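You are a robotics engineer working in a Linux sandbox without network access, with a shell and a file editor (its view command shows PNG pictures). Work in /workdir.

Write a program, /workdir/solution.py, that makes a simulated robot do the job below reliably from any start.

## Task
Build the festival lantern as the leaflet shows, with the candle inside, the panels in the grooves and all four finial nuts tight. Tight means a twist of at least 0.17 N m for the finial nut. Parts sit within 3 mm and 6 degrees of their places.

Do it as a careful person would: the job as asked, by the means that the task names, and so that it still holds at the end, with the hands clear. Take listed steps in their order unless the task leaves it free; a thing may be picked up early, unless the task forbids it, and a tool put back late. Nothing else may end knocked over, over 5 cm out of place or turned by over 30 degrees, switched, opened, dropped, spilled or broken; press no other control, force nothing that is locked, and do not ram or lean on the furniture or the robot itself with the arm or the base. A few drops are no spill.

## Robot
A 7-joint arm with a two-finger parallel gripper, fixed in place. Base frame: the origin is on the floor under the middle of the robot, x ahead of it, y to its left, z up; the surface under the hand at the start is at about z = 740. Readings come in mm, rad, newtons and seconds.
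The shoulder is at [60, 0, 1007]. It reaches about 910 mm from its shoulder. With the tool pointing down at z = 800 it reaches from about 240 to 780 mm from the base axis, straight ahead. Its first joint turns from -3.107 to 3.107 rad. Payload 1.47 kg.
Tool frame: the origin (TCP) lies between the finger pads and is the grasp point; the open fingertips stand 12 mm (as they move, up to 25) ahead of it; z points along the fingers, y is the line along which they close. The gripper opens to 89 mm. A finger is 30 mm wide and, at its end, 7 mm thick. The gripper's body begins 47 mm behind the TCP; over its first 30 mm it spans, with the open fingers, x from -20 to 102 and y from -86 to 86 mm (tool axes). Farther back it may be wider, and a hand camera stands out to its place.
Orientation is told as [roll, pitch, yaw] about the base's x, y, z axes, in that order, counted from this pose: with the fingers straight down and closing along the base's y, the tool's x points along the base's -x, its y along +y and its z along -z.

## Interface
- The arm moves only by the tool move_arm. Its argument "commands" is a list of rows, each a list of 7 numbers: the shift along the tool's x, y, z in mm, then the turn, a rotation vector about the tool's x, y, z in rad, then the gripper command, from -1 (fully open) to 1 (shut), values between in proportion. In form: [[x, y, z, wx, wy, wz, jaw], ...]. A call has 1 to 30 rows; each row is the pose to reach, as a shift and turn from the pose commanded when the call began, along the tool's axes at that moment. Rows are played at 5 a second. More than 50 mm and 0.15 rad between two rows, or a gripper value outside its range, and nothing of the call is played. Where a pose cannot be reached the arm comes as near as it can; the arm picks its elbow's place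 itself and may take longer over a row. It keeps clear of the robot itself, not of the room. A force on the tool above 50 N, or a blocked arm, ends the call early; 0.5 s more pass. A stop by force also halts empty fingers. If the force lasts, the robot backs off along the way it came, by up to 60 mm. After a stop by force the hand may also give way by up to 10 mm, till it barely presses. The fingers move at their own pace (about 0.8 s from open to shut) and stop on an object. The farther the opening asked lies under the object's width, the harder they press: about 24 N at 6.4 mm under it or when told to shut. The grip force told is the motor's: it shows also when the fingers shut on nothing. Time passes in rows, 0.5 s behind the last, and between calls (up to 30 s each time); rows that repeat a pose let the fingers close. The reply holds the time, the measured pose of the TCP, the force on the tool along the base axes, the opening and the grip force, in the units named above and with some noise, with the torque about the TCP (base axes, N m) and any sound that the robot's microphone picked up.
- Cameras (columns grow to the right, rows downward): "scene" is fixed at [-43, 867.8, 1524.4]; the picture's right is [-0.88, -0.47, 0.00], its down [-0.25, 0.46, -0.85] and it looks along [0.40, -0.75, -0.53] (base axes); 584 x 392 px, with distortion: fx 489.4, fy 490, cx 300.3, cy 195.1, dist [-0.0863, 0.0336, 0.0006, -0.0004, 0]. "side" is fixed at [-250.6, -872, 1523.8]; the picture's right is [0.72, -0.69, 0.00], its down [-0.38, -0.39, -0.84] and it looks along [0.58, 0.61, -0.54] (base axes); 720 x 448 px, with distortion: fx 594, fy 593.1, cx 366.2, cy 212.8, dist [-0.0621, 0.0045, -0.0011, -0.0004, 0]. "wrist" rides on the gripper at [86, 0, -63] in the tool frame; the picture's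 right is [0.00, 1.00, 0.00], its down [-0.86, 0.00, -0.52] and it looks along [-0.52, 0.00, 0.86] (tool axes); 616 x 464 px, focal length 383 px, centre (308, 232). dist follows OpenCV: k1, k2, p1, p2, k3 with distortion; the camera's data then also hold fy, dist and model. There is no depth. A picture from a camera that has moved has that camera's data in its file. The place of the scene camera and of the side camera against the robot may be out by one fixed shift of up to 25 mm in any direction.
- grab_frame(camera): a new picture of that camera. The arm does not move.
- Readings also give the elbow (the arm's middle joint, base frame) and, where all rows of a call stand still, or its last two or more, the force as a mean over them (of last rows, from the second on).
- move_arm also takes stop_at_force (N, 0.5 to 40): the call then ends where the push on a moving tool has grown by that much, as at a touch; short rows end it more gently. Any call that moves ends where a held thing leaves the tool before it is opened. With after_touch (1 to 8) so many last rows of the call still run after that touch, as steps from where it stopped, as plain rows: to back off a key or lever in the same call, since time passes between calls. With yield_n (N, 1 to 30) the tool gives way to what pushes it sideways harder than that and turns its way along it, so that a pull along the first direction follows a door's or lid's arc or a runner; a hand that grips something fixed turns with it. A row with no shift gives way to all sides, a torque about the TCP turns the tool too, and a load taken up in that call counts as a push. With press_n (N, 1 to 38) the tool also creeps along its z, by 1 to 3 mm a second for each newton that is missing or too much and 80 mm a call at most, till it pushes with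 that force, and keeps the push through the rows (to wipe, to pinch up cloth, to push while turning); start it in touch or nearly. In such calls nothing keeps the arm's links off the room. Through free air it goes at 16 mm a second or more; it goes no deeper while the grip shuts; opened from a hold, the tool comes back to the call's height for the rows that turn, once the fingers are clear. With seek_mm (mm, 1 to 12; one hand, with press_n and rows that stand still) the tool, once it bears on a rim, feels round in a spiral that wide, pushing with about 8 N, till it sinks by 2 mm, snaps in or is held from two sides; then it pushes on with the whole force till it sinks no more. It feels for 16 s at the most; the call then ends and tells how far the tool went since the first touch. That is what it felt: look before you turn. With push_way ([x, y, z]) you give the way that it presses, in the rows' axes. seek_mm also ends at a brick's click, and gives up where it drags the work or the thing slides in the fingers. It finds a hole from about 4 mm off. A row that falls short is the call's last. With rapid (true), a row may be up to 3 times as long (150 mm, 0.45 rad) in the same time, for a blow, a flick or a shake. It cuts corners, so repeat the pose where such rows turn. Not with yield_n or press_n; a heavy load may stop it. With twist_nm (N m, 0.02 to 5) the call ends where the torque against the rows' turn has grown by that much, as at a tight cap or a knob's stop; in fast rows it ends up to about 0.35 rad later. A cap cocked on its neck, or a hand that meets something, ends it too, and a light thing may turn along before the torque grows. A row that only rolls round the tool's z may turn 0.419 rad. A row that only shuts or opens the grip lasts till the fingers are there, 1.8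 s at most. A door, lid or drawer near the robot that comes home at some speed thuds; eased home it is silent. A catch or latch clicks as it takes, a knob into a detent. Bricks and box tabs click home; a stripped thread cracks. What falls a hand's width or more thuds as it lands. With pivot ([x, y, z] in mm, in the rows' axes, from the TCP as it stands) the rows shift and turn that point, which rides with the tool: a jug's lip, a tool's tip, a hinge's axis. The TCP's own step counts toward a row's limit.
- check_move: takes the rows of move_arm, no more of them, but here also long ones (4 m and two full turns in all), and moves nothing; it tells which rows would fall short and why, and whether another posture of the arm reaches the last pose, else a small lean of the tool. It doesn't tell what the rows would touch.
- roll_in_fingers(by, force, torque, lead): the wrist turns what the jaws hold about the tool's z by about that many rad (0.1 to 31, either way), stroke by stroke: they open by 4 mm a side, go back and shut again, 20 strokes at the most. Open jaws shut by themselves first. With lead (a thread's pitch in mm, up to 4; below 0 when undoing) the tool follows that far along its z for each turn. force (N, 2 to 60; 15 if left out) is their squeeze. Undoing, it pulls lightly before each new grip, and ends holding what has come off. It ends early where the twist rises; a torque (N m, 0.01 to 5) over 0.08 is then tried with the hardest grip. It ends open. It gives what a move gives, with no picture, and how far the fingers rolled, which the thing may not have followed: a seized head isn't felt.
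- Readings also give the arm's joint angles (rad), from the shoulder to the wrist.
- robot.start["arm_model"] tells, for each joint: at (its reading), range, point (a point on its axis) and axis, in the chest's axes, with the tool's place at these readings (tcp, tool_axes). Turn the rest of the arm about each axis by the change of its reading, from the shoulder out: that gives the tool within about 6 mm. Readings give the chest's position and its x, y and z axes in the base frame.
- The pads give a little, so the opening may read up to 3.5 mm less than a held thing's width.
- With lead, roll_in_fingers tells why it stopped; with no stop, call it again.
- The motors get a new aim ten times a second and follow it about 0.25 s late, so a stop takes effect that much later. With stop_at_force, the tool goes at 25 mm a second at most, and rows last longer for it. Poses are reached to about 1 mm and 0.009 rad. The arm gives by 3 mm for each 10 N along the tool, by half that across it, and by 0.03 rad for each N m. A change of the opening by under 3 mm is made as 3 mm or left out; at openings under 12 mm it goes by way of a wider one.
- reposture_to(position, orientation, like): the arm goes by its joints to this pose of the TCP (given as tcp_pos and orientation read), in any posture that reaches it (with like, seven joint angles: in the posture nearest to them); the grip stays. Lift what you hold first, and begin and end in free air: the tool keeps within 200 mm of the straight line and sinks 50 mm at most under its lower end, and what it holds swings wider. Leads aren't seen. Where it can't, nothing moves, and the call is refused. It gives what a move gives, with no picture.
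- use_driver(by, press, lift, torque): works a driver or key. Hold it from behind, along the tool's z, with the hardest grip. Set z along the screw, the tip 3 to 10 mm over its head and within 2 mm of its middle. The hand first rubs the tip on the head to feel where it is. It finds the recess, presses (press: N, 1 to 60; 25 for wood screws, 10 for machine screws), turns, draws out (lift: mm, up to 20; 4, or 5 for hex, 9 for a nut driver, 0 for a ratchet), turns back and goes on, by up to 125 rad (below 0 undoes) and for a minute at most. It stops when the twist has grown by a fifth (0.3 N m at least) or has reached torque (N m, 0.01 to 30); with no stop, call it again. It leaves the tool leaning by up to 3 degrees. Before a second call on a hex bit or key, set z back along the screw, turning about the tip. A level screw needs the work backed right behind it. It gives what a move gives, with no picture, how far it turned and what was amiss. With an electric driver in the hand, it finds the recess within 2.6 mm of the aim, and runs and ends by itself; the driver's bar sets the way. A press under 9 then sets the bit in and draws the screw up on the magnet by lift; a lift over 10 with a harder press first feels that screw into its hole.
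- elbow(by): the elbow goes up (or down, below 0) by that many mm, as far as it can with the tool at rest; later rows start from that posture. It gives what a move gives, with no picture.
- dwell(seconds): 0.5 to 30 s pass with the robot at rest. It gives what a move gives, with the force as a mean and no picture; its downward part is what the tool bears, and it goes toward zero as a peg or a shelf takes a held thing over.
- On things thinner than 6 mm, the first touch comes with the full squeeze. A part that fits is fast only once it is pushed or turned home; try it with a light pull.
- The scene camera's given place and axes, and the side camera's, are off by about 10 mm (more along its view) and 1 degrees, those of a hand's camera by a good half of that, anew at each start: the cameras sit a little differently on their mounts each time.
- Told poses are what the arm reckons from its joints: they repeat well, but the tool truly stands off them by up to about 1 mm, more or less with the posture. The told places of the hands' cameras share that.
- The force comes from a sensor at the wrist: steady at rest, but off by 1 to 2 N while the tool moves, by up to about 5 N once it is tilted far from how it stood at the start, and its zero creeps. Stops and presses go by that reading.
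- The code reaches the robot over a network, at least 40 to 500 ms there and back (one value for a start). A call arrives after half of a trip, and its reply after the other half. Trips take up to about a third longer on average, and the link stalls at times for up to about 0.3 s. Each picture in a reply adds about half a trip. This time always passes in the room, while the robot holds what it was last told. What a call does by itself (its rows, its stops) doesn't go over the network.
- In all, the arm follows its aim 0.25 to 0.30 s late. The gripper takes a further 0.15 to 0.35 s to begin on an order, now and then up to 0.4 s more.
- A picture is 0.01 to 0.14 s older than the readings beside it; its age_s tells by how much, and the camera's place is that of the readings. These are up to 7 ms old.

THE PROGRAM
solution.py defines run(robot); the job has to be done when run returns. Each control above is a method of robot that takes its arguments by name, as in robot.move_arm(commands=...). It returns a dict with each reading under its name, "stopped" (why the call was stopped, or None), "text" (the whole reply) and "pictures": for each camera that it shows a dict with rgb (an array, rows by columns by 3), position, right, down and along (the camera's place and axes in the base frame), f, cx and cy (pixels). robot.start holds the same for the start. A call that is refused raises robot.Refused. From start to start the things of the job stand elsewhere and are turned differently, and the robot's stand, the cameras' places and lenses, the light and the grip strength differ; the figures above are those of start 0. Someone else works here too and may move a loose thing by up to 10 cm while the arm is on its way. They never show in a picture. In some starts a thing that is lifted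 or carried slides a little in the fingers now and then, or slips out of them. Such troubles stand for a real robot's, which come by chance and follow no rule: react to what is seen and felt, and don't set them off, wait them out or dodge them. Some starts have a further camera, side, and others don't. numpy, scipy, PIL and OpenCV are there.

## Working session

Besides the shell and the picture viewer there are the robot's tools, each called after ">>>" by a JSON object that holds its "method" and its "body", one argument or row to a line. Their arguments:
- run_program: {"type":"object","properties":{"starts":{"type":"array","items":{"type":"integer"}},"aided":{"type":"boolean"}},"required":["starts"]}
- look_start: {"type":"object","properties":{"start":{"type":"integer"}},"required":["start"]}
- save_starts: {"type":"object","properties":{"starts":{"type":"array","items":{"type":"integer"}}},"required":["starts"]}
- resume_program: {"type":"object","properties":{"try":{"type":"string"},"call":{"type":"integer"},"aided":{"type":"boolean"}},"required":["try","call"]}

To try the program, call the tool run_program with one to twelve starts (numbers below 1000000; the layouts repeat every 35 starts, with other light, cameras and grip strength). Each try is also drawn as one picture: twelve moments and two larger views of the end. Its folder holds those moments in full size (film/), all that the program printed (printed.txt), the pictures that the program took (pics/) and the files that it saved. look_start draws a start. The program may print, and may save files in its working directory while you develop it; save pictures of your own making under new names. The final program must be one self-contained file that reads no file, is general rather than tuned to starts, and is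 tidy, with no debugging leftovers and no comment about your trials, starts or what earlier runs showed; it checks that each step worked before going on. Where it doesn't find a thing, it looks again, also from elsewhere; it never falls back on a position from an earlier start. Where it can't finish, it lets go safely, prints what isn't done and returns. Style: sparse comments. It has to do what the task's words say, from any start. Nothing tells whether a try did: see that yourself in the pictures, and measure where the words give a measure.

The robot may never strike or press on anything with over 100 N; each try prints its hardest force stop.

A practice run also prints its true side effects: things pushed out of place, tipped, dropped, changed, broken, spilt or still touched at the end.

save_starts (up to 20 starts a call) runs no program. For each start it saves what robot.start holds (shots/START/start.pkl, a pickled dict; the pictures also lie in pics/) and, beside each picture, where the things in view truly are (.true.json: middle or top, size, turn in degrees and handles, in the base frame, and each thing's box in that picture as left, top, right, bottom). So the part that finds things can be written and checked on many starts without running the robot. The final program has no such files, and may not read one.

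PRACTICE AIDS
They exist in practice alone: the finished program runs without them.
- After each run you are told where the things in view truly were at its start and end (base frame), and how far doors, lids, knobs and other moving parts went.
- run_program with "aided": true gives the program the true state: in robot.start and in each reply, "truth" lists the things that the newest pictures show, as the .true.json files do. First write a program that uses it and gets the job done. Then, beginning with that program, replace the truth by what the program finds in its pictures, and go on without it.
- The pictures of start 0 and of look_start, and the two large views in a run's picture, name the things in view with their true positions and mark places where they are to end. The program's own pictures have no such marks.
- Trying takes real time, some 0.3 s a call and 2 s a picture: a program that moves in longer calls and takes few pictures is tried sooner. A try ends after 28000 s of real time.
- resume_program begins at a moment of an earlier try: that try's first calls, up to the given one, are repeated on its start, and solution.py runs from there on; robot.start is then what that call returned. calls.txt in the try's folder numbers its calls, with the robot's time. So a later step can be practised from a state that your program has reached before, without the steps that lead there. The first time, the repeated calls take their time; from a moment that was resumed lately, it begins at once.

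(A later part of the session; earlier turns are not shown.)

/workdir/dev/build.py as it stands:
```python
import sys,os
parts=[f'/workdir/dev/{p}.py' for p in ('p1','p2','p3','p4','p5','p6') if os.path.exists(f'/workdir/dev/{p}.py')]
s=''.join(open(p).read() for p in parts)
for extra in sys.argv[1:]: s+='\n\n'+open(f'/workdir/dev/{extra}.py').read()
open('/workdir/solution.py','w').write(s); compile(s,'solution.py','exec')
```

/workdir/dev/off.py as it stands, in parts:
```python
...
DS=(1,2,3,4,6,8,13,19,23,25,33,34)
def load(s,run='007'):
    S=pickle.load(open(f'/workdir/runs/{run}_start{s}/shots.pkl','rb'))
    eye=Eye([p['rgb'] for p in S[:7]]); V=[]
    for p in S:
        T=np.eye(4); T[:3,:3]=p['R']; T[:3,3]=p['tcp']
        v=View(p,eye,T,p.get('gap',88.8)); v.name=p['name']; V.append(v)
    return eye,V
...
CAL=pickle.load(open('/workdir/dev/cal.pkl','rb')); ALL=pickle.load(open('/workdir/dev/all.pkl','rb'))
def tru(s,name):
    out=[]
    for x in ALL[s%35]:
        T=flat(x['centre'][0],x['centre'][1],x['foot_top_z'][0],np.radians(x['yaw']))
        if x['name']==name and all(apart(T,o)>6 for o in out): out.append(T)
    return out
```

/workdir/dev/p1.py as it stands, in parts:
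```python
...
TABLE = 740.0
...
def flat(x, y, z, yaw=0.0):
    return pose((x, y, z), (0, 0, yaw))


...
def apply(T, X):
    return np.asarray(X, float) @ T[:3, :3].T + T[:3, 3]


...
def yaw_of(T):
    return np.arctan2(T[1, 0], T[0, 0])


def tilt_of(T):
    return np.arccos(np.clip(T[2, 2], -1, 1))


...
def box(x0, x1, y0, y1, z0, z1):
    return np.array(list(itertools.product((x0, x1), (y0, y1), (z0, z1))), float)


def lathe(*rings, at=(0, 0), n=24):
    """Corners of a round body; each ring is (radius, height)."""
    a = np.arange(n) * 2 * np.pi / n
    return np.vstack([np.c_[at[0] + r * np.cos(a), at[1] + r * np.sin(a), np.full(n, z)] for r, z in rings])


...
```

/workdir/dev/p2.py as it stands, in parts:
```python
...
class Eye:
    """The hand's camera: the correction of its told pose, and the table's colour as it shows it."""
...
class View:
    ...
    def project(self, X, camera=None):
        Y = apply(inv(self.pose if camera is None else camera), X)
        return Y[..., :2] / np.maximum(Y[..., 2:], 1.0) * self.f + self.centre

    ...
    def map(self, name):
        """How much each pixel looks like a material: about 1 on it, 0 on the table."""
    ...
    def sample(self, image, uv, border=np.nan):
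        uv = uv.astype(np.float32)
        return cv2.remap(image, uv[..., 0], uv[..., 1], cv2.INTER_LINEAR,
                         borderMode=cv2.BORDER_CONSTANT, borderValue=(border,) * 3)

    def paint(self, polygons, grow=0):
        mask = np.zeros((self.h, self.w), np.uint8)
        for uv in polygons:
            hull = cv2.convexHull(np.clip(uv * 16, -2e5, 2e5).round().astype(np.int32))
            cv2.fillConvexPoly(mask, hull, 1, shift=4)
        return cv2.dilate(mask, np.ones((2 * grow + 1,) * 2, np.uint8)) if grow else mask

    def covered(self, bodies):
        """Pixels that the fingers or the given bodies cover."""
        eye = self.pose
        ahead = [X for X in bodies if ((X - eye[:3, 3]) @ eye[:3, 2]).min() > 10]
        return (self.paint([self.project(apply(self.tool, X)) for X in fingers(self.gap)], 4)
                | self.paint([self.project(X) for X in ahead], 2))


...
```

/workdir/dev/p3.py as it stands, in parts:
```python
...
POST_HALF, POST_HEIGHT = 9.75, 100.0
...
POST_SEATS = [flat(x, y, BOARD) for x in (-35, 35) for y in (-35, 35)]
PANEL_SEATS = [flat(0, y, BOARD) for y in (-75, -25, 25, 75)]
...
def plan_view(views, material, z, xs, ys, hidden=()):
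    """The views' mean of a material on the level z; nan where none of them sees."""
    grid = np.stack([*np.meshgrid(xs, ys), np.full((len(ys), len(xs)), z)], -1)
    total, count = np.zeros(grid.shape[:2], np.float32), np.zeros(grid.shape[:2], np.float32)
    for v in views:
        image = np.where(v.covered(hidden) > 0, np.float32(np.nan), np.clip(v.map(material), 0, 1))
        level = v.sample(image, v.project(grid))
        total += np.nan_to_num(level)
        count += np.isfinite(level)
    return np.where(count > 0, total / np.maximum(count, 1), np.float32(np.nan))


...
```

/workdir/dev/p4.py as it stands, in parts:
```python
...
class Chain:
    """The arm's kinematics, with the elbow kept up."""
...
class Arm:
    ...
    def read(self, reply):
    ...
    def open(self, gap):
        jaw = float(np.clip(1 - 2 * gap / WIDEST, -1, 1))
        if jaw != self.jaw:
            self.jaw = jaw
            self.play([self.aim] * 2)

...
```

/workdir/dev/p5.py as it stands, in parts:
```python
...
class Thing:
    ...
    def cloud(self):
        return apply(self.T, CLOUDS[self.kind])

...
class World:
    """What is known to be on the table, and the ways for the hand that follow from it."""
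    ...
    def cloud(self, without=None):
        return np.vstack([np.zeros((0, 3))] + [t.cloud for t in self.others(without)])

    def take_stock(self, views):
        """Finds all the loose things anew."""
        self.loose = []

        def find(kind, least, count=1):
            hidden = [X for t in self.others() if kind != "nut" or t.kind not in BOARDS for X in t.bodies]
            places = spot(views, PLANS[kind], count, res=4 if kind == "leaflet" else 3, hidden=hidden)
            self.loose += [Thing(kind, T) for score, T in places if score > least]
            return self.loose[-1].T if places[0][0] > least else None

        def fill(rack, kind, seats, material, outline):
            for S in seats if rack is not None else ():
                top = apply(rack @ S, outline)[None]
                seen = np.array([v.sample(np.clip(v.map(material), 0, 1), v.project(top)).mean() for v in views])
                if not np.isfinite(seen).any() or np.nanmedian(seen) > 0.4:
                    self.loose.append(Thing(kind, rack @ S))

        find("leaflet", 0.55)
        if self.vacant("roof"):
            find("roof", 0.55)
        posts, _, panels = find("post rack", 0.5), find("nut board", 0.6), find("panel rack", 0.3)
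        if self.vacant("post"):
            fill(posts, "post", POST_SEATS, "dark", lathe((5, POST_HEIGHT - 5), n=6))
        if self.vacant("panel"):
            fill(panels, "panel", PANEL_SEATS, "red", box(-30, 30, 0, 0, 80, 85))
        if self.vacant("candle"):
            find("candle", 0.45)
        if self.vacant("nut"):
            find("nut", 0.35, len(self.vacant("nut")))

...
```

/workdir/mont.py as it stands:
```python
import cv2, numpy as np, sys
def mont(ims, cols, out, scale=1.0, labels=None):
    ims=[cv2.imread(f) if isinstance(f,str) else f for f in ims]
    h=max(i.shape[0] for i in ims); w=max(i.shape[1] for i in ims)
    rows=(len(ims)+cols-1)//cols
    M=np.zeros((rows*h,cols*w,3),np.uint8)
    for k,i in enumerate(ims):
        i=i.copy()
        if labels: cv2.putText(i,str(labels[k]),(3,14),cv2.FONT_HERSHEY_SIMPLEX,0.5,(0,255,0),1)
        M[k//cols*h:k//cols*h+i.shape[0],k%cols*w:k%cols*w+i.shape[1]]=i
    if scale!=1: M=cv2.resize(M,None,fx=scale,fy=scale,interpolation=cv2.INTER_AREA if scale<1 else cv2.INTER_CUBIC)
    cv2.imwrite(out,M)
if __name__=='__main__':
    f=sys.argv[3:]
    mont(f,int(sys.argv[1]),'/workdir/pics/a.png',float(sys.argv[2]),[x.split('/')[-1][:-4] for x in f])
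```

View /workdir/runs/014_start0/film.png

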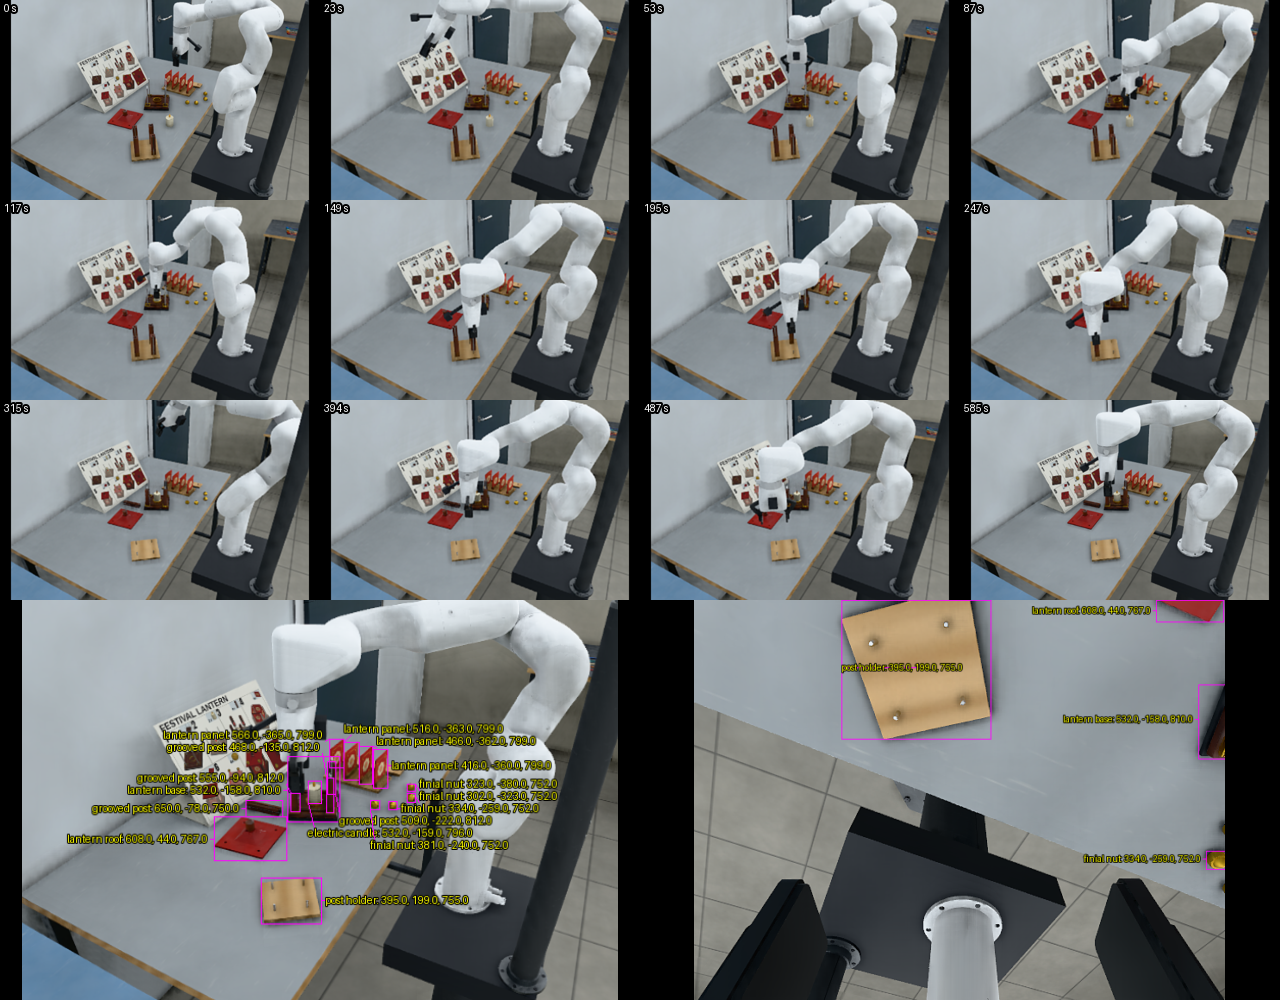

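```bash
cd /workdir && cat >> dev/off.py <<'E'
import glob
def shots(run):
    D=pickle.load(open(glob.glob(f'/workdir/runs/{run}/shots.pkl')[0],'rb'))
    eye=Eye.__new__(Eye); eye.fix,eye.grey=D['fix'],D['grey']; V=[]
    for p in D['shots']:
        p['rgb']=cv2.imdecode(p['png'],1); v=View(p,eye,p['tool'],p['gap']); v.name,v.state,v.truth,v.t=p['name'],p['state'],p['truth'],p['t']; V.append(v)
    return V
def world_at(v,s=0):
    W=World(Chain(pickle.load(open(f'/workdir/shots/{s%35}/start.pkl','rb')))); S=v.state
    W.base=Thing('base',S['base']); W.fitted={k:list(x) for k,x in S['fitted'].items()}; W.loose=[Thing(*t) for t in S['loose']]
    W.ground=ConvexHull(W.cloud()[:,:2]).equations
    return W
def ps(T): return f"({T[0,3]:.1f},{T[1,3]:.1f},{T[2,3]:.1f} y{np.degrees(yaw_of(T)):.1f} t{np.degrees(tilt_of(T)):.0f})" if T is not None else None
E
python3 - <<'E'
exec(open('dev/off.py').read())
def occ(V,P,X,m):
    out=[]
    for v in V:
        im=np.where(v.covered(())>0,np.float32(np.nan),np.clip(v.map(m),0,1)); out.append(v.sample(im,v.project(apply(P,X)[None])).mean())
    out=np.array(out); return out[np.isfinite(out)]
def show(V,racks):
    print('  post foot',[occ(V,racks['post rack']@S,lathe((8,1),n=8),'dark').round(2).min(initial=9) for S in POST_SEATS],'top',[occ(V,racks['post rack']@S,lathe((6,97),n=8),'dark').round(2).min(initial=9) for S in POST_SEATS],'panel',[np.median(occ(V,racks['panel rack']@S,box(-30,30,0,0,80,86),'red')).round(2) for S in PANEL_SEATS])
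np.set_printoptions(legacy='1.25')
V=shots('014_start0')
for a in (0,30,39,48,57):
    show(V[a:a+7],dict(V[12].state['loose']))
for s in DS:
    eye,V=load(s); eye.fix,B=CAL[s]
    def rack(n):
        P=tru(s,n); c=np.mean([T[:3,3] for T in P],0); return flat(c[0]+2,c[1]-2,TABLE,yaw_of(P[0]))
    show(V[:7],{'post rack':rack('grooved post'),'panel rack':rack('lantern panel')})
E
```

```text
  post foot [0.66, 0.65, 0.58, 0.65] top [0.57, 0.61, 0.61, 0.63] panel [0.61, 0.75, 0.76, 0.7]
  post foot [0.1, 0.11, 0.01, 0.04] top [0.02, 0.01, 0.0, 0.0] panel [0.63, 0.62, 0.47, 0.52]
  post foot [0.07, 0.12, 0.0, 0.02] top [9.0, 9.0, 0.0, 0.0] panel [0.65, 0.67, 0.71, 0.79]
  post foot [0.07, 0.1, 0.01, 0.04] top [0.08, 0.0, 0.0, 0.0] panel [0.54, 0.51, 0.67, 0.79]
  post foot [0.06, 0.1, 0.01, 0.03] top [0.0, 0.0, 0.04, 0.06] panel [0.64, 0.78, 0.73, 0.7]
  post foot [0.6, 0.55, 0.74, 0.59] top [0.61, 0.68, 0.69, 0.63] panel [0.91, 0.93, 0.95, 0.84]
  post foot [0.69, 0.66, 0.64, 0.55] top [0.64, 0.72, 0.67, 0.61] panel [0.79, 0.69, 0.81, 0.91]
  post foot [0.82, 0.83, 0.88, 0.81] top [9.0, 0.71, 9.0, 0.73] panel [0.66, 0.77, 0.86, 0.57]
  post foot [0.74, 0.6, 0.75, 0.58] top [0.62, 0.66, 0.62, 0.67] panel [0.94, 1.0, 0.96, 0.89]
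  post foot [0.65, 0.58, 0.66, 0.69] top [0.65, 0.73, 0.64, 0.63] panel [0.86, 0.99, 0.98, 0.87]
  post foot [0.63, 0.67, 0.74, 0.63] top [0.64, 0.67, 0.63, 0.62] panel [0.85, 0.82, 0.63, 0.43]
  post foot [0.74, 0.81, 0.64, 0.58] top [0.73, 0.74, 0.66, 0.64] panel [0.96, 0.97, 0.97, 0.98]
  post foot [0.76, 0.73, 0.74, 0.78] top [0.72, 0.8, 0.79, 0.75] panel [0.9, 0.78, 0.89, 0.97]
  post foot [0.57, 0.67, 0.62, 0.57] top [0.62, 0.72, 0.62, 0.6] panel [0.91, 0.87, 0.97, 0.96]
  post foot [0.58, 0.74, 0.71, 0.63] top [0.63, 0.7, 0.68, 0.6] panel [0.84, 0.97, 0.98, 0.97]
  post foot [0.57, 0.53, 0.66, 0.59] top [0.64, 0.66, 0.72, 0.6] panel [0.95, 0.93, 0.86, 0.93]
  post foot [0.64, 0.54, 0.76, 0.73] top [0.61, 0.68, 0.77, 0.73] panel [0.94, 0.81, 0.82, 0.87]
```

```bash
cd /workdir && python3 - <<'E'
p=open('dev/p5.py').read()
old=p[p.index("        def fill(rack"):p.index('        find("leaflet"')]
p=p.replace(old,'''        def fill(rack, kind, seats, material, points, judge):
            for S in seats if rack is not None else ():
                seen = np.array([v.levels(material, apply(rack @ S, points)[None]).mean() for v in views])
                if not np.isfinite(seen).any() or judge(seen) > 0.33:
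                    self.loose.append(Thing(kind, rack @ S))

''')
p=p.replace('"dark", lathe((5, POST_HEIGHT - 5), n=6))','"dark", lathe((8, 1), n=8), np.nanmin)')
p=p.replace('"red", box(-30, 30, 0, 0, 80, 85))','"red", box(-30, 30, 0, 0, 80, 86), np.nanmedian)')
open('dev/p5.py','w').write(p)
p=open('dev/p2.py').read()
p=p.replace('''    def paint(self, polygons''','''    def levels(self, material, X, hidden=()):
        """A material's level, from 0 to 1, at rows of points; nan where they are out of sight."""
        return self.sample(np.where(self.covered(hidden) > 0, np.float32(np.nan), np.clip(self.map(material), 0, 1)), self.project(X))

    def paint(self, polygons''')
open('dev/p2.py','w').write(p)
p=open('dev/p3.py').read()
old=p[p.index("        image = np.where(v.covered(hidden)"):p.index("        total += np.nan_to_num(level)")]
p=p.replace(old,"        level = v.levels(material, grid, hidden)\n")
open('dev/p3.py','w').write(p)
E
echo "TRIES=2" > dev/few.py; python3 dev/build.py dbg few
```

```text
(no output)
```

>>> {"method": "run_program", "body": {
  "starts": [1,2,3,4,5,6]
}}

```text
start 1: the program ran to its end; ended at 143 s after 84 calls; force stops 0; side effects: none; picture: runs/015_start1/film.png
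truly, at the start (base frame, mm): lantern base middle [611.0, 446.0, 810.0], turned -116.0 degrees; electric candle middle [509.0, 282.0, 774.0], turned 59.0 degrees; lantern roof middle [462.0, 635.0, 767.0], turned -32.0 degrees; grooved post middle [280.0, 569.0, 802.0], turned -39.0 degrees; grooved post middle [335.0, 525.0, 802.0], turned 51.0 degrees; grooved post middle [236.0, 515.0, 802.0], turned 141.0 degrees; grooved post middle [291.0, 471.0, 802.0], turned -129.0 degrees; lantern panel middle [669.0, 172.0, 799.0], turned -17.0 degrees; lantern panel middle [684.0, 220.0, 799.0], turned -17.0 degrees; lantern panel middle [698.0, 268.0, 799.0], turned -17.0 degrees; lantern panel middle [712.0, 316.0, 799.0], turned -17.0 degrees; finial nut middle [783.0, 30.0, 750.0], turned 114.0 degrees; finial nut middle [515.0, 132.0, 752.0], turned -101.0 degrees; finial nut middle [755.0, 13.0, 752.0], turned 3.0 degrees; finial nut middle [611.0, 69.0, 752.0], turned -72.0 degrees; post holder middle [286.0, 520.0, 755.0], turned -39.0 degrees
truly, at the end (base frame, mm): lantern base middle [520.0, 415.0, 810.0], turned -117.0 degrees; electric candle middle [509.0, 282.0, 774.0], turned 59.0 degrees; lantern roof middle [462.0, 635.0, 767.0], turned -32.0 degrees; grooved post middle [280.0, 569.0, 802.0], turned -39.0 degrees; grooved post middle [335.0, 525.0, 802.0], turned 51.0 degrees; grooved post middle [236.0, 515.0, 802.0], turned 141.0 degrees; grooved post middle [291.0, 471.0, 802.0], turned -129.0 degrees; lantern panel middle [669.0, 172.0, 799.0], turned -17.0 degrees; lantern panel middle [684.0, 220.0, 799.0], turned -17.0 degrees; lantern panel middle [698.0, 268.0, 799.0], turned -17.0 degrees; lantern panel middle [712.0, 316.0, 799.0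], turned -17.0 degrees; finial nut middle [783.0, 30.0, 750.0], turned 114.0 degrees; finial nut middle [515.0, 132.0, 752.0], turned -101.0 degrees; finial nut middle [755.0, 13.0, 752.0], turned 3.0 degrees; finial nut middle [611.0, 69.0, 752.0], turned -72.0 degrees; panel holder middle [691.0, 245.0, 753.0], turned -17.0 degrees
Setback: a move was stopped in row 4: the force on the tool changed by as much as was asked; the commanded pose now lies on the row's line, as far along as the tool got
Setback: the base isn't where it was
Not done: gave up after 2 tries
END {'candle': 0, 'post': 0, 'panel': 0, 'roof': 0, 'nut': 0} tight 0 143s real 143s cpu 24

start 2: the program ran to its end; ended at 282 s after 178 calls; force stops 0; side effects: lantern post2 is still touched; picture: runs/015_start2/film.png
truly, at the start (base frame, mm): lantern base middle [438.0, 445.0, 810.0], turned -80.0 degrees; electric candle middle [208.0, 477.0, 774.0], turned -89.0 degrees; lantern roof middle [452.0, 748.0, 767.0], turned 167.0 degrees; grooved post middle [189.0, 659.0, 802.0], turned -55.0 degrees; grooved post middle [228.0, 601.0, 802.0], turned 35.0 degrees; grooved post middle [131.0, 619.0, 802.0], turned 125.0 degrees; grooved post middle [171.0, 562.0, 802.0], turned -145.0 degrees; lantern panel middle [500.0, 268.0, 799.0], turned -58.0 degrees; lantern panel middle [542.0, 294.0, 799.0], turned -58.0 degrees; lantern panel middle [584.0, 321.0, 799.0], turned -58.0 degrees; lantern panel middle [627.0, 348.0, 799.0], turned -58.0 degrees; finial nut middle [569.0, 154.0, 752.0], turned 121.0 degrees; finial nut middle [623.0, 84.0, 750.0], turned 125.0 degrees; finial nut middle [803.0, 202.0, 752.0], turned 168.0 degrees; finial nut middle [672.0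, 240.0, 752.0], turned -47.0 degrees; panel holder middle [564.0, 308.0, 753.0], turned -58.0 degrees
truly, at the end (base frame, mm): lantern base middle [438.0, 445.0, 810.0], turned -80.0 degrees; electric candle middle [438.0, 445.0, 796.0], turned -143.0 degrees; lantern roof middle [452.0, 748.0, 767.0], turned 167.0 degrees; grooved post middle [189.0, 659.0, 802.0], turned -55.0 degrees; grooved post middle [229.0, 601.0, 802.0], turned 35.0 degrees; grooved post middle [402.0, 384.0, 931.0], turned 10.0 degrees; grooved post middle [493.0, 406.0, 812.0], turned 100.0 degrees; lantern panel middle [500.0, 268.0, 799.0], turned -58.0 degrees; lantern panel middle [542.0, 294.0, 799.0], turned -58.0 degrees; lantern panel middle [584.0, 321.0, 799.0], turned -58.0 degrees; lantern panel middle [627.0, 348.0, 799.0], turned -58.0 degrees; finial nut middle [569.0, 154.0, 752.0], turned 121.0 degrees; finial nut middle [623.0, 84.0, 750.0], turned 125.0 degrees; finial nut middle [803.0, 202.0, 752.0], turned 168.0 degrees; finial nut middle [672.0, 240.0, 752.0], turned -47.0 degrees; panel holder middle [564.0, 308.0, 753.0], turned -58.0 degrees
Setback: the candle has moved
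Setback: the post doesn't go in
Traceback (most recent call last):
  File "solution.py", line 1383, in run
    try: _run(robot)
         ~~~~^^^^^^^
  File "solution.py", line 1326, in run
    job.build()
    ~~~~~~~~~^^
  File "solution.py", line 1315, in build
    self.persist(self.install, kind)
    ~~~~~~~~~~~~^^^^^^^^^^^^^^^^^^^^
  File "solution.py", line 1297, in persist
    self.recover()
    ~~~~~~~~~~~~^^
  File "solution.py", line 1306, in recover
    raise RuntimeError("held")
RuntimeError: held

END {'candle': 1, 'post': 1, 'panel': 0, 'roof': 0, 'nut': 0} tight 0 282s real 307s cpu 26

start 3: the program ran to its end; ended at 485 s after 255 calls; force stops 0; side effects: lantern panel2 is still touched; picture: runs/015_start3/film.png
truly, at the start (base frame, mm): lantern base middle [419.0, -97.0, 810.0], turned -10.0 degrees; electric candle middle [387.0, 305.0, 774.0], turned -108.0 degrees; lantern roof middle [546.0, 196.0, 767.0], turned 35.0 degrees; grooved post middle [377.0, 139.0, 802.0], turned -93.0 degrees; grooved post middle [374.0, 69.0, 802.0], turned -3.0 degrees; grooved post middle [307.0, 142.0, 802.0], turned 87.0 degrees; grooved post middle [304.0, 73.0, 802.0], turned 177.0 degrees; lantern panel middle [435.0, -299.0, 799.0], turned -85.0 degrees; lantern panel middle [484.0, -295.0, 799.0], turned -85.0 degrees; lantern panel middle [534.0, -290.0, 799.0], turned -85.0 degrees; lantern panel middle [584.0, -286.0, 799.0], turned -85.0 degrees; finial nut middle [519.0, -486.0, 752.0], turned -99.0 degrees; finial nut middle [576.0, -169.0, 752.0], turned -134.0 degrees; finial nut middle [346.0, -470.0, 752.0], turned -75.0 degrees; finial nut middle [310.0, -308.0, 752.0], turned 18.0 degrees; post holder middle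 [341.0, 106.0, 755.0], turned -93.0 degrees
truly, at the end (base frame, mm): lantern base middle [419.0, -97.0, 810.0], turned -10.0 degrees; electric candle middle [419.0, -97.0, 796.0], turned -163.0 degrees; lantern roof middle [546.0, 196.0, 767.0], turned 35.0 degrees; grooved post middle [380.0, -41.0, 812.0], turned -100.0 degrees; grooved post middle [363.0, -136.0, 812.0], turned -8.0 degrees; grooved post middle [458.0, -152.0, 812.0], turned 78.0 degrees; grooved post middle [475.0, -58.0, 812.0], turned 170.0 degrees; lantern panel middle [427.0, -50.0, 814.0], turned -10.0 degrees; lantern panel middle [411.0, -144.0, 814.0], turned -10.0 degrees; lantern panel middle [372.0, -89.0, 909.0], turned -100.0 degrees; lantern panel middle [580.0, -286.0, 799.0], turned -85.0 degrees; finial nut middle [519.0, -486.0, 752.0], turned -99.0 degrees; finial nut middle [576.0, -169.0, 752.0], turned -134.0 degrees; finial nut middle [346.0, -470.0, 752.0], turned -75.0 degrees; finial nut middle [310.0, -308.0, 752.0], turned 18.0 degrees; post holder middle [340.0, 106.0, 755.0], turned -93.0 degrees
Setback: the panel doesn't go in
Traceback (most recent call last):
  File "solution.py", line 1383, in run
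    try: _run(robot)
         ~~~~^^^^^^^
  File "solution.py", line 1326, in run
    job.build()
    ~~~~~~~~~^^
  File "solution.py", line 1315, in build
    self.persist(self.install, kind)
    ~~~~~~~~~~~~^^^^^^^^^^^^^^^^^^^^
  File "solution.py", line 1297, in persist
    self.recover()
    ~~~~~~~~~~~~^^
  File "solution.py", line 1306, in recover
    raise RuntimeError("held")
RuntimeError: held

END {'candle': 1, 'post': 4, 'panel': 2, 'roof': 0, 'nut': 0} tight 0 485s real 559s cpu 22

start 4: the program ran to its end; ended at 289 s after 164 calls; force stops 0; side effects: none; picture: runs/015_start4/film.png
truly, at the start (base frame, mm): lantern base middle [404.0, 454.0, 810.0], turned -63.0 degrees; electric candle middle [314.0, 255.0, 774.0], turned -164.0 degrees; lantern roof middle [353.0, 684.0, 767.0], turned 151.0 degrees; grooved post middle [149.0, 518.0, 802.0], turned -55.0 degrees; grooved post middle [189.0, 460.0, 802.0], turned 35.0 degrees; grooved post middle [92.0, 477.0, 802.0], turned 125.0 degrees; grooved post middle [132.0, 420.0, 802.0], turned -145.0 degrees; lantern panel middle [482.0, 209.0, 799.0], turned -31.0 degrees; lantern panel middle [508.0, 251.0, 799.0], turned -31.0 degrees; lantern panel middle [534.0, 294.0, 799.0], turned -31.0 degrees; lantern panel middle [560.0, 337.0, 799.0], turned -31.0 degrees; finial nut middle [433.0, 121.0, 752.0], turned -162.0 degrees; finial nut middle [569.0, 84.0, 764.0], turned -96.0 degrees; finial nut middle [319.0, 162.0, 752.0], turned 132.0 degrees; finial nut middle [694.0, 232.0, 752.0], turned 170.0 degrees; panel holder middle [522.0, 274.0, 753.0], turned -31.0 degrees
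truly, at the end (base frame, mm): lantern base middle [404.0, 454.0, 810.0], turned -63.0 degrees; electric candle middle [404.0, 455.0, 796.0], turned 178.0 degrees; lantern roof middle [353.0, 684.0, 767.0], turned 151.0 degrees; grooved post middle [361.0, 536.0, 790.0], turned -130.0 degrees; grooved post middle [340.0, 476.0, 812.0], turned -63.0 degrees; grooved post middle [383.0, 390.0, 812.0], turned 27.0 degrees; grooved post middle [469.0, 433.0, 812.0], turned 117.0 degrees; lantern panel middle [482.0, 209.0, 799.0], turned -31.0 degrees; lantern panel middle [508.0, 251.0, 799.0], turned -31.0 degrees; lantern panel middle [534.0, 294.0, 799.0], turned -31.0 degrees; lantern panel middle [560.0, 337.0, 799.0], turned -31.0 degrees; finial nut middle [433.0, 121.0, 752.0], turned -162.0 degrees; finial nut middle [569.0, 84.0, 764.0], turned -96.0 degrees; finial nut middle [319.0, 162.0, 752.0], turned 132.0 degrees; finial nut middle [694.0, 232.0, 752.0], turned 170.0 degrees
Setback: the post has left the fingers
Setback: no post is to be seen
Not done: gave up after 2 tries
END {'candle': 1, 'post': 3, 'panel': 0, 'roof': 0, 'nut': 0} tight 0 289s real 317s cpu 26

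start 5: the program ran to its end; ended at 244 s after 136 calls; force stops 0; side effects: lantern post2 is still touched; picture: runs/015_start5/film.png
truly, at the start (base frame, mm): lantern base middle [454.0, 382.0, 810.0], turned -61.0 degrees; electric candle middle [290.0, 236.0, 774.0], turned 152.0 degrees; lantern roof middle [331.0, 527.0, 767.0], turned -136.0 degrees; grooved post middle [174.0, 520.0, 802.0], turned -52.0 degrees; grooved post middle [217.0, 465.0, 802.0], turned 38.0 degrees; grooved post middle [118.0, 477.0, 802.0], turned 128.0 degrees; grooved post middle [161.0, 422.0, 802.0], turned -142.0 degrees; lantern panel middle [548.0, 104.0, 799.0], turned -38.0 degrees; lantern panel middle [579.0, 143.0, 799.0], turned -38.0 degrees; lantern panel middle [609.0, 183.0, 799.0], turned -38.0 degrees; lantern panel middle [640.0, 222.0, 799.0], turned -38.0 degrees; finial nut middle [713.0, 312.0, 752.0], turned -51.0 degrees; finial nut middle [365.0, 239.0, 752.0], turned 51.0 degrees; finial nut middle [778.0, 144.0, 752.0], turned -14.0 degrees; finial nut middle [621.0, 364.0, 752.0], turned 86.0 degrees; post holder middle [168.0, 471.0, 755.0], turned -52.0 degrees
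truly, at the end (base frame, mm): lantern base middle [456.0, 378.0, 810.0], turned -61.0 degrees; electric candle middle [455.0, 379.0, 796.0], turned 136.0 degrees; lantern roof middle [331.0, 527.0, 767.0], turned -136.0 degrees; grooved post middle [173.0, 519.0, 802.0], turned -52.0 degrees; grooved post middle [216.0, 464.0, 802.0], turned 38.0 degrees; grooved post middle [521.0, 360.0, 812.0], turned 119.0 degrees; grooved post middle [474.0, 443.0, 812.0], turned -151.0 degrees; lantern panel middle [548.0, 104.0, 799.0], turned -38.0 degrees; lantern panel middle [579.0, 143.0, 799.0], turned -38.0 degrees; lantern panel middle [609.0, 183.0, 799.0], turned -38.0 degrees; lantern panel middle [640.0, 222.0, 799.0], turned -38.0 degrees; finial nut middle [713.0, 312.0, 752.0], turned -51.0 degrees; finial nut middle [365.0, 239.0, 752.0], turned 51.0 degrees; finial nut middle [778.0, 144.0, 752.0], turned -14.0 degrees; finial nut middle [621.0, 364.0, 752.0], turned 86.0 degrees; panel holder middle [595.0, 164.0, 753.0], turned -38.0 degrees
Setback: the post doesn't go in
Traceback (most recent call last):
  File "solution.py", line 1383, in run
    try: _run(robot)
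         ~~~~^^^^^^^
  File "solution.py", line 1326, in run
    job.build()
    ~~~~~~~~~^^
  File "solution.py", line 1315, in build
    self.persist(self.install, kind)
    ~~~~~~~~~~~~^^^^^^^^^^^^^^^^^^^^
  File "solution.py", line 1297, in persist
    self.recover()
    ~~~~~~~~~~~~^^
  File "solution.py", line 1306, in recover
    raise RuntimeError("held")
RuntimeError: held

END {'candle': 1, 'post': 1, 'panel': 0, 'roof': 0, 'nut': 0} tight 0 243s real 285s cpu 18

start 6: the program ran to its end; ended at 1121 s after 413 calls; force stops 0; side effects: none; picture: runs/015_start6/film.png
truly, at the start (base frame, mm): lantern base middle [381.0, 290.0, 810.0], turned 59.0 degrees; electric candle middle [299.0, 378.0, 774.0], turned -40.0 degrees; lantern roof middle [334.0, 569.0, 767.0], turned -113.0 degrees; grooved post middle [129.0, 572.0, 802.0], turned -59.0 degrees; grooved post middle [165.0, 512.0, 802.0], turned 31.0 degrees; grooved post middle [69.0, 536.0, 802.0], turned 121.0 degrees; grooved post middle [104.0, 476.0, 802.0], turned -149.0 degrees; lantern panel middle [428.0, 105.0, 799.0], turned -42.0 degrees; lantern panel middle [461.0, 142.0, 799.0], turned -42.0 degrees; lantern panel middle [495.0, 179.0, 799.0], turned -42.0 degrees; lantern panel middle [528.0, 216.0, 799.0], turned -42.0 degrees; finial nut middle [581.0, 60.0, 754.0], turned -96.0 degrees; finial nut middle [612.0, 387.0, 752.0], turned 49.0 degrees; finial nut middle [555.0, 424.0, 752.0], turned 137.0 degrees; finial nut middle [636.0, -1.0, 752.0], turned 89.0 degrees; post holder middle [117.0, 524.0, 755.0], turned -59.0 degrees
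truly, at the end (base frame, mm): lantern base middle [380.0, 291.0, 810.0], turned 59.0 degrees; electric candle middle [380.0, 291.0, 796.0], turned 3.0 degrees; lantern roof middle [380.0, 291.0, 889.0], turned -122.0 degrees; grooved post middle [364.0, 357.0, 812.0], turned -121.0 degrees; grooved post middle [314.0, 274.0, 812.0], turned -30.0 degrees; grooved post middle [396.0, 225.0, 812.0], turned 58.0 degrees; grooved post middle [447.0, 307.0, 812.0], turned 149.0 degrees; lantern panel middle [339.0, 316.0, 814.0], turned 59.0 degrees; lantern panel middle [422.0, 266.0, 814.0], turned 58.0 degrees; lantern panel middle [356.0, 249.0, 814.0], turned -31.0 degrees; lantern panel middle [405.0, 333.0, 814.0], turned -31.0 degrees; finial nut middle [314.0, 275.0, 880.0], turned 115.0 degrees; finial nut middle [612.0, 387.0, 752.0], turned 49.0 degrees; finial nut middle [555.0, 424.0, 752.0], turned 137.0 degrees; finial nut middle [446.0, 307.0, 880.0], turned 126.0 degrees; panel holder middle [475.0, 158.0, 753.0], turned -41.0 degrees
Setback: the nut isn't tight
Setback: the nut isn't tight
Not done: gave up after 2 tries
END {'candle': 1, 'post': 4, 'panel': 4, 'roof': 1, 'nut': 2} tight 0 1121s real 1513s cpu 54
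```

```bash
cd /workdir; for s in 1 2 3; do echo == $s; grep -v survey runs/015_start$s/log.txt | cut -c1-170 | grep -v '^  File\|^    ' | awk 'NR<=200' | tail -42; done
```

```text
== 1
[51s] calibrated [ 2.2 -1.2  6.1] [-0.3  0.  -0.4]
[63s]   recheck 12 (611.2,445.8,740.0 y64.1 t0) 0.3
[74s] take base (611.3,446.0,786.4 y64.0 t180) gap 45.5 grip 27.6
[77s] !! SETBACK in draw_near a move was stopped in row 4: the force on the tool changed by as much as was asked; the commanded pose now lies on the row's line, as far al
[99s]   lantern 19 (594.6,439.7,739.6 y63.6 t0) d3.7 share 0.98/676
[99s]   lantern 19 (594.4,439.6,740.0 y63.6 t0) d3.5 share 0.98/682
[99s]   lantern 19 (594.4,439.6,740.0 y153.6 t0) d3.5 share 0.98/682
[99s]   lantern 19 (594.4,439.6,740.0 y-116.4 t0) d3.5 share 0.98/682
[99s]   lantern 19 (594.4,439.6,740.0 y-26.4 t0) d3.5 share 0.98/682
[113s]   recheck 20 (594.1,439.3,740.0 y63.7 t0) 0.4
[123s] take base (594.4,439.6,786.4 y63.6 t180) gap 45.5 grip 28.0
[141s] !! SETBACK in examine the base isn't where it was (510.7,403.2,961.1 y41.8 t180) gap 88.7
== 2
[131s]   lantern 25 (438.8,445.0,740.0 y9.7 t0) d0.2 share 0.97/533
[138s]   lower True short 9.7 [438.7 445.4 820.8] [-0.6 -0.3  0.1] gap 37.6
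[141s]   lower True short 10.8 [440.5 445.  821.9] [-0.3 -0.2  0.4] gap 37.6
[144s]   lower True short 10.6 [439.2 446.3 821.7] [-0.4 -0.2 -0.1] gap 37.6
[147s]   lower True short 9.9 [438.4 445.9 821. ] [-0.6 -0.3 -0.1] gap 37.6
[150s]   lower True short 3.2 [437.9 445.4 814.3] [-0.1  0.2  0.5] gap 37.6
[150s] in 3.2 bias [-0.7  0.   0. ]
[158s]   lower True short 0.4 [438.5 445.6 835.4] [-0.4 -0.4  0.6] gap 22.4
[158s] height 0.4
[168s] examine 27 post (170.9,561.8,752.0 y-143.5 t0)
[173s]   recheck 28 (170.7,562.0,752.0 y-143.5 t0) 0.4
[179s] take post (170.9,561.8,852.0 y126.5 t180) gap 20.1 grip 28.0
[187s]   lantern 29 (438.9,445.3,740.0 y9.6 t0) d0.2 share 0.97/258
[198s]   lower True short -0.2 [494.3 406.1 861.8] [ 1.  -0.1  0.7] gap 20.1
[198s] in -0.2 bias [-0.7  0.   0. ]
[209s] examine 31 post (131.5,618.7,752.0 y124.5 t0)
[214s]   recheck 32 (131.6,618.8,752.0 y124.5 t0) 0.1
[220s] take post (131.5,618.7,852.0 y124.5 t180) gap 20.1 grip 27.6
[227s]   lantern 33 (439.4,440.7,740.0 y9.9 t0) d4.4 share 0.58/87
[231s]   lower True short 118.8 [399.6 385.7 980.8] [-0.2  0.1  0.2] gap 20.1
[234s]   lower True short 118.7 [401.  385.3 980.7] [-0.2  0.3  0.5] gap 20.1
[237s]   lower True short 119.0 [400.4 386.2 981. ] [-0.8 -0.1  0.5] gap 20.1
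[240s]   lower True short 118.8 [399.1 386.8 980.8] [-0.2  0.3  0.2] gap 20.1
[242s]   lower True short 118.7 [398.7 385.3 980.7] [-0.6  0.3  0.6] gap 20.1
[245s]   lower True short 118.7 [399.1 384.5 980.7] [-0.8 -0.3  0.5] gap 20.1
[248s]   lower True short 118.8 [400.4 384.6 980.8] [-0.3  0.1  0.4] gap 20.1
[251s]   lower True short 118.6 [402.3 385.4 980.6] [-0.4  0.   0.7] gap 20.1
[254s]   lower True short 118.8 [402.2 386.4 980.8] [-0.3  0.   0.3] gap 20.1
[257s]   lower True short 118.5 [401.2 387.8 980.5] [-0.2  0.3  0.5] gap 20.1
[260s]   lower True short 118.7 [400.  388.  980.7] [-0.1  0.   0.3] gap 20.1
[262s]   lower True short 118.6 [398.7 387.7 980.6] [-0.3  0.   0.3] gap 20.1
[265s]   lower True short 118.6 [397.7 386.8 980.6] [-0.5  0.1  0.7] gap 20.1
[268s]   lower True short 118.8 [397.1 385.7 980.8] [-0.3 -0.1  0.2] gap 20.1
[271s]   lower True short 118.6 [397.6 384.5 980.6] [-0.2  0.1  0.2] gap 20.1
[274s]   lower True short 118.5 [398.5 382.9 980.5] [-0.5 -0.1  0.5] gap 20.1
[276s]   lower True short 118.5 [400.2 382.6 980.5] [-0.4  0.4  0.2] gap 20.1
[279s]   lower True short 118.5 [400.6 382.7 980.5] [-0.5 -0.1  0.7] gap 20.1
[282s]   lower True short 118.4 [402.2 383.7 980.4] [-0.2  0.4  0.2] gap 20.1
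[282s] !! SETBACK in feel_in the post doesn't go in (402.2,383.7,980.4 y9.8 t180) gap 20.1
[282s] Traceback (most recent call last):
RuntimeError: held

== 3
[303s] examine 33 panel (434.5,-299.6,752.0 y95.9 t1)
[310s]   recheck 34 (434.8,-299.2,752.0 y95.4 t1) 0.5
[316s] take panel (433.8,-299.0,846.0 y-84.1 t180) gap 2.9 grip 24.7
[324s]   lantern 35 (418.9,-96.2,740.0 y80.1 t0) d0.6 share 0.88/307
[335s]   lower True short 0.5 [427.6 -49.3 861.5] [ 0.4 -0.9  1.1] gap 2.9
[335s] in 0.5 bias [0. 0. 0.]
[348s] examine 37 panel (483.7,-295.0,752.0 y95.4 t1)
[355s]   recheck 38 (484.1,-295.0,752.0 y95.5 t1) 0.4
[362s] take panel (482.0,-295.3,846.0 y-84.6 t180) gap 2.9 grip 24.7
[370s]   lantern 39 (418.8,-97.5,740.0 y79.8 t0) d0.8 share 0.71/226
[375s]   lower True short 94.7 [ 411.1 -143.7  955.7] [ 0.  -0.8  1. ] gap 2.9
[378s]   lower True short 94.8 [ 412.2 -143.9  955.8] [ 0.3 -0.6  1.1] gap 2.9
[382s]   lower True short 94.0 [ 411.3 -142.8  955. ] [ 0.1 -0.6  0.5] gap 2.9
[390s]   lower True short -0.4 [ 410.2 -142.9  860.6] [ 0.1 -1.7  1.3] gap 2.9
[390s] in -0.4 bias [-0.3  0.6  0. ]
[403s] examine 41 panel (532.3,-290.4,752.0 y95.5 t2)
[409s]   recheck 42 (533.2,-292.2,752.0 y95.8 t3) 2.0
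[416s] take panel (529.3,-291.2,845.9 y-84.5 t180) gap 2.9 grip 25.0
[424s]   lantern 43 (418.9,-96.4,740.0 y79.8 t0) d0.5 share 0.74/228
[429s]   lower True short 95.4 [372.4 -88.4 956.4] [-0.2 -0.7  0.9] gap 2.9
[432s]   lower True short 95.4 [373.7 -87.8 956.4] [-0.1 -0.9  0.9] gap 2.9
[435s]   lower True short 95.5 [373.4 -87.5 956.5] [ 0.  -1.   1.1] gap 2.9
[438s]   lower True short 95.5 [372.2 -86.6 956.5] [ 0.1 -1.   0.8] gap 2.9
[441s]   lower True short 95.2 [371.7 -88.  956.2] [ 0.  -0.8  1. ] gap 2.9
[444s]   lower True short 95.2 [370.4 -89.5 956.2] [ 0.  -0.5  1.1] gap 2.9
[448s]   lower True short 95.2 [372.1 -89.4 956.2] [ 0.  -0.9  1.2] gap 2.9
[451s]   lower True short 95.1 [374.8 -88.  956.1] [-0.2 -0.6  1. ] gap 2.9
[454s]   lower True short 95.2 [374.7 -86.6 956.2] [ 0.1 -0.6  1. ] gap 2.9
[457s]   lower True short 95.1 [373.4 -86.  956.1] [-0.1 -0.7  0.9] gap 2.9
[460s]   lower True short 95.1 [372.1 -85.2 956.1] [-0.1 -0.9  0.9] gap 2.9
[463s]   lower True short 95.2 [370.8 -85.5 956.2] [ 0.1 -1.   1. ] gap 2.9
[466s]   lower True short 94.8 [369.9 -87.4 955.8] [ 0.  -1.1  1.2] gap 2.9
[470s]   lower True short 94.9 [369.4 -88.3 955.9] [ 0.1 -1.   0.9] gap 2.9
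[473s]   lower True short 94.9 [369.9 -89.7 955.9] [ 0.1 -0.7  0.8] gap 2.9
[476s]   lower True short 95.1 [370.8 -90.3 956.1] [ 0.  -0.8  0.8] gap 2.9
[479s]   lower True short 95.2 [372.5 -90.7 956.2] [ 0.1 -1.1  0.9] gap 2.9
[482s]   lower True short 94.9 [374.1 -90.4 955.9] [ 0.  -1.1  0.8] gap 2.9
[485s]   lower True short 95.2 [374.1 -89.1 956.2] [-0.2 -0.7  1.5] gap 2.9
[485s] !! SETBACK in feel_in the panel doesn't go in (374.1,-89.1,956.2 y-99.6 t178) gap 2.9
[485s] Traceback (most recent call last):
RuntimeError: held
```

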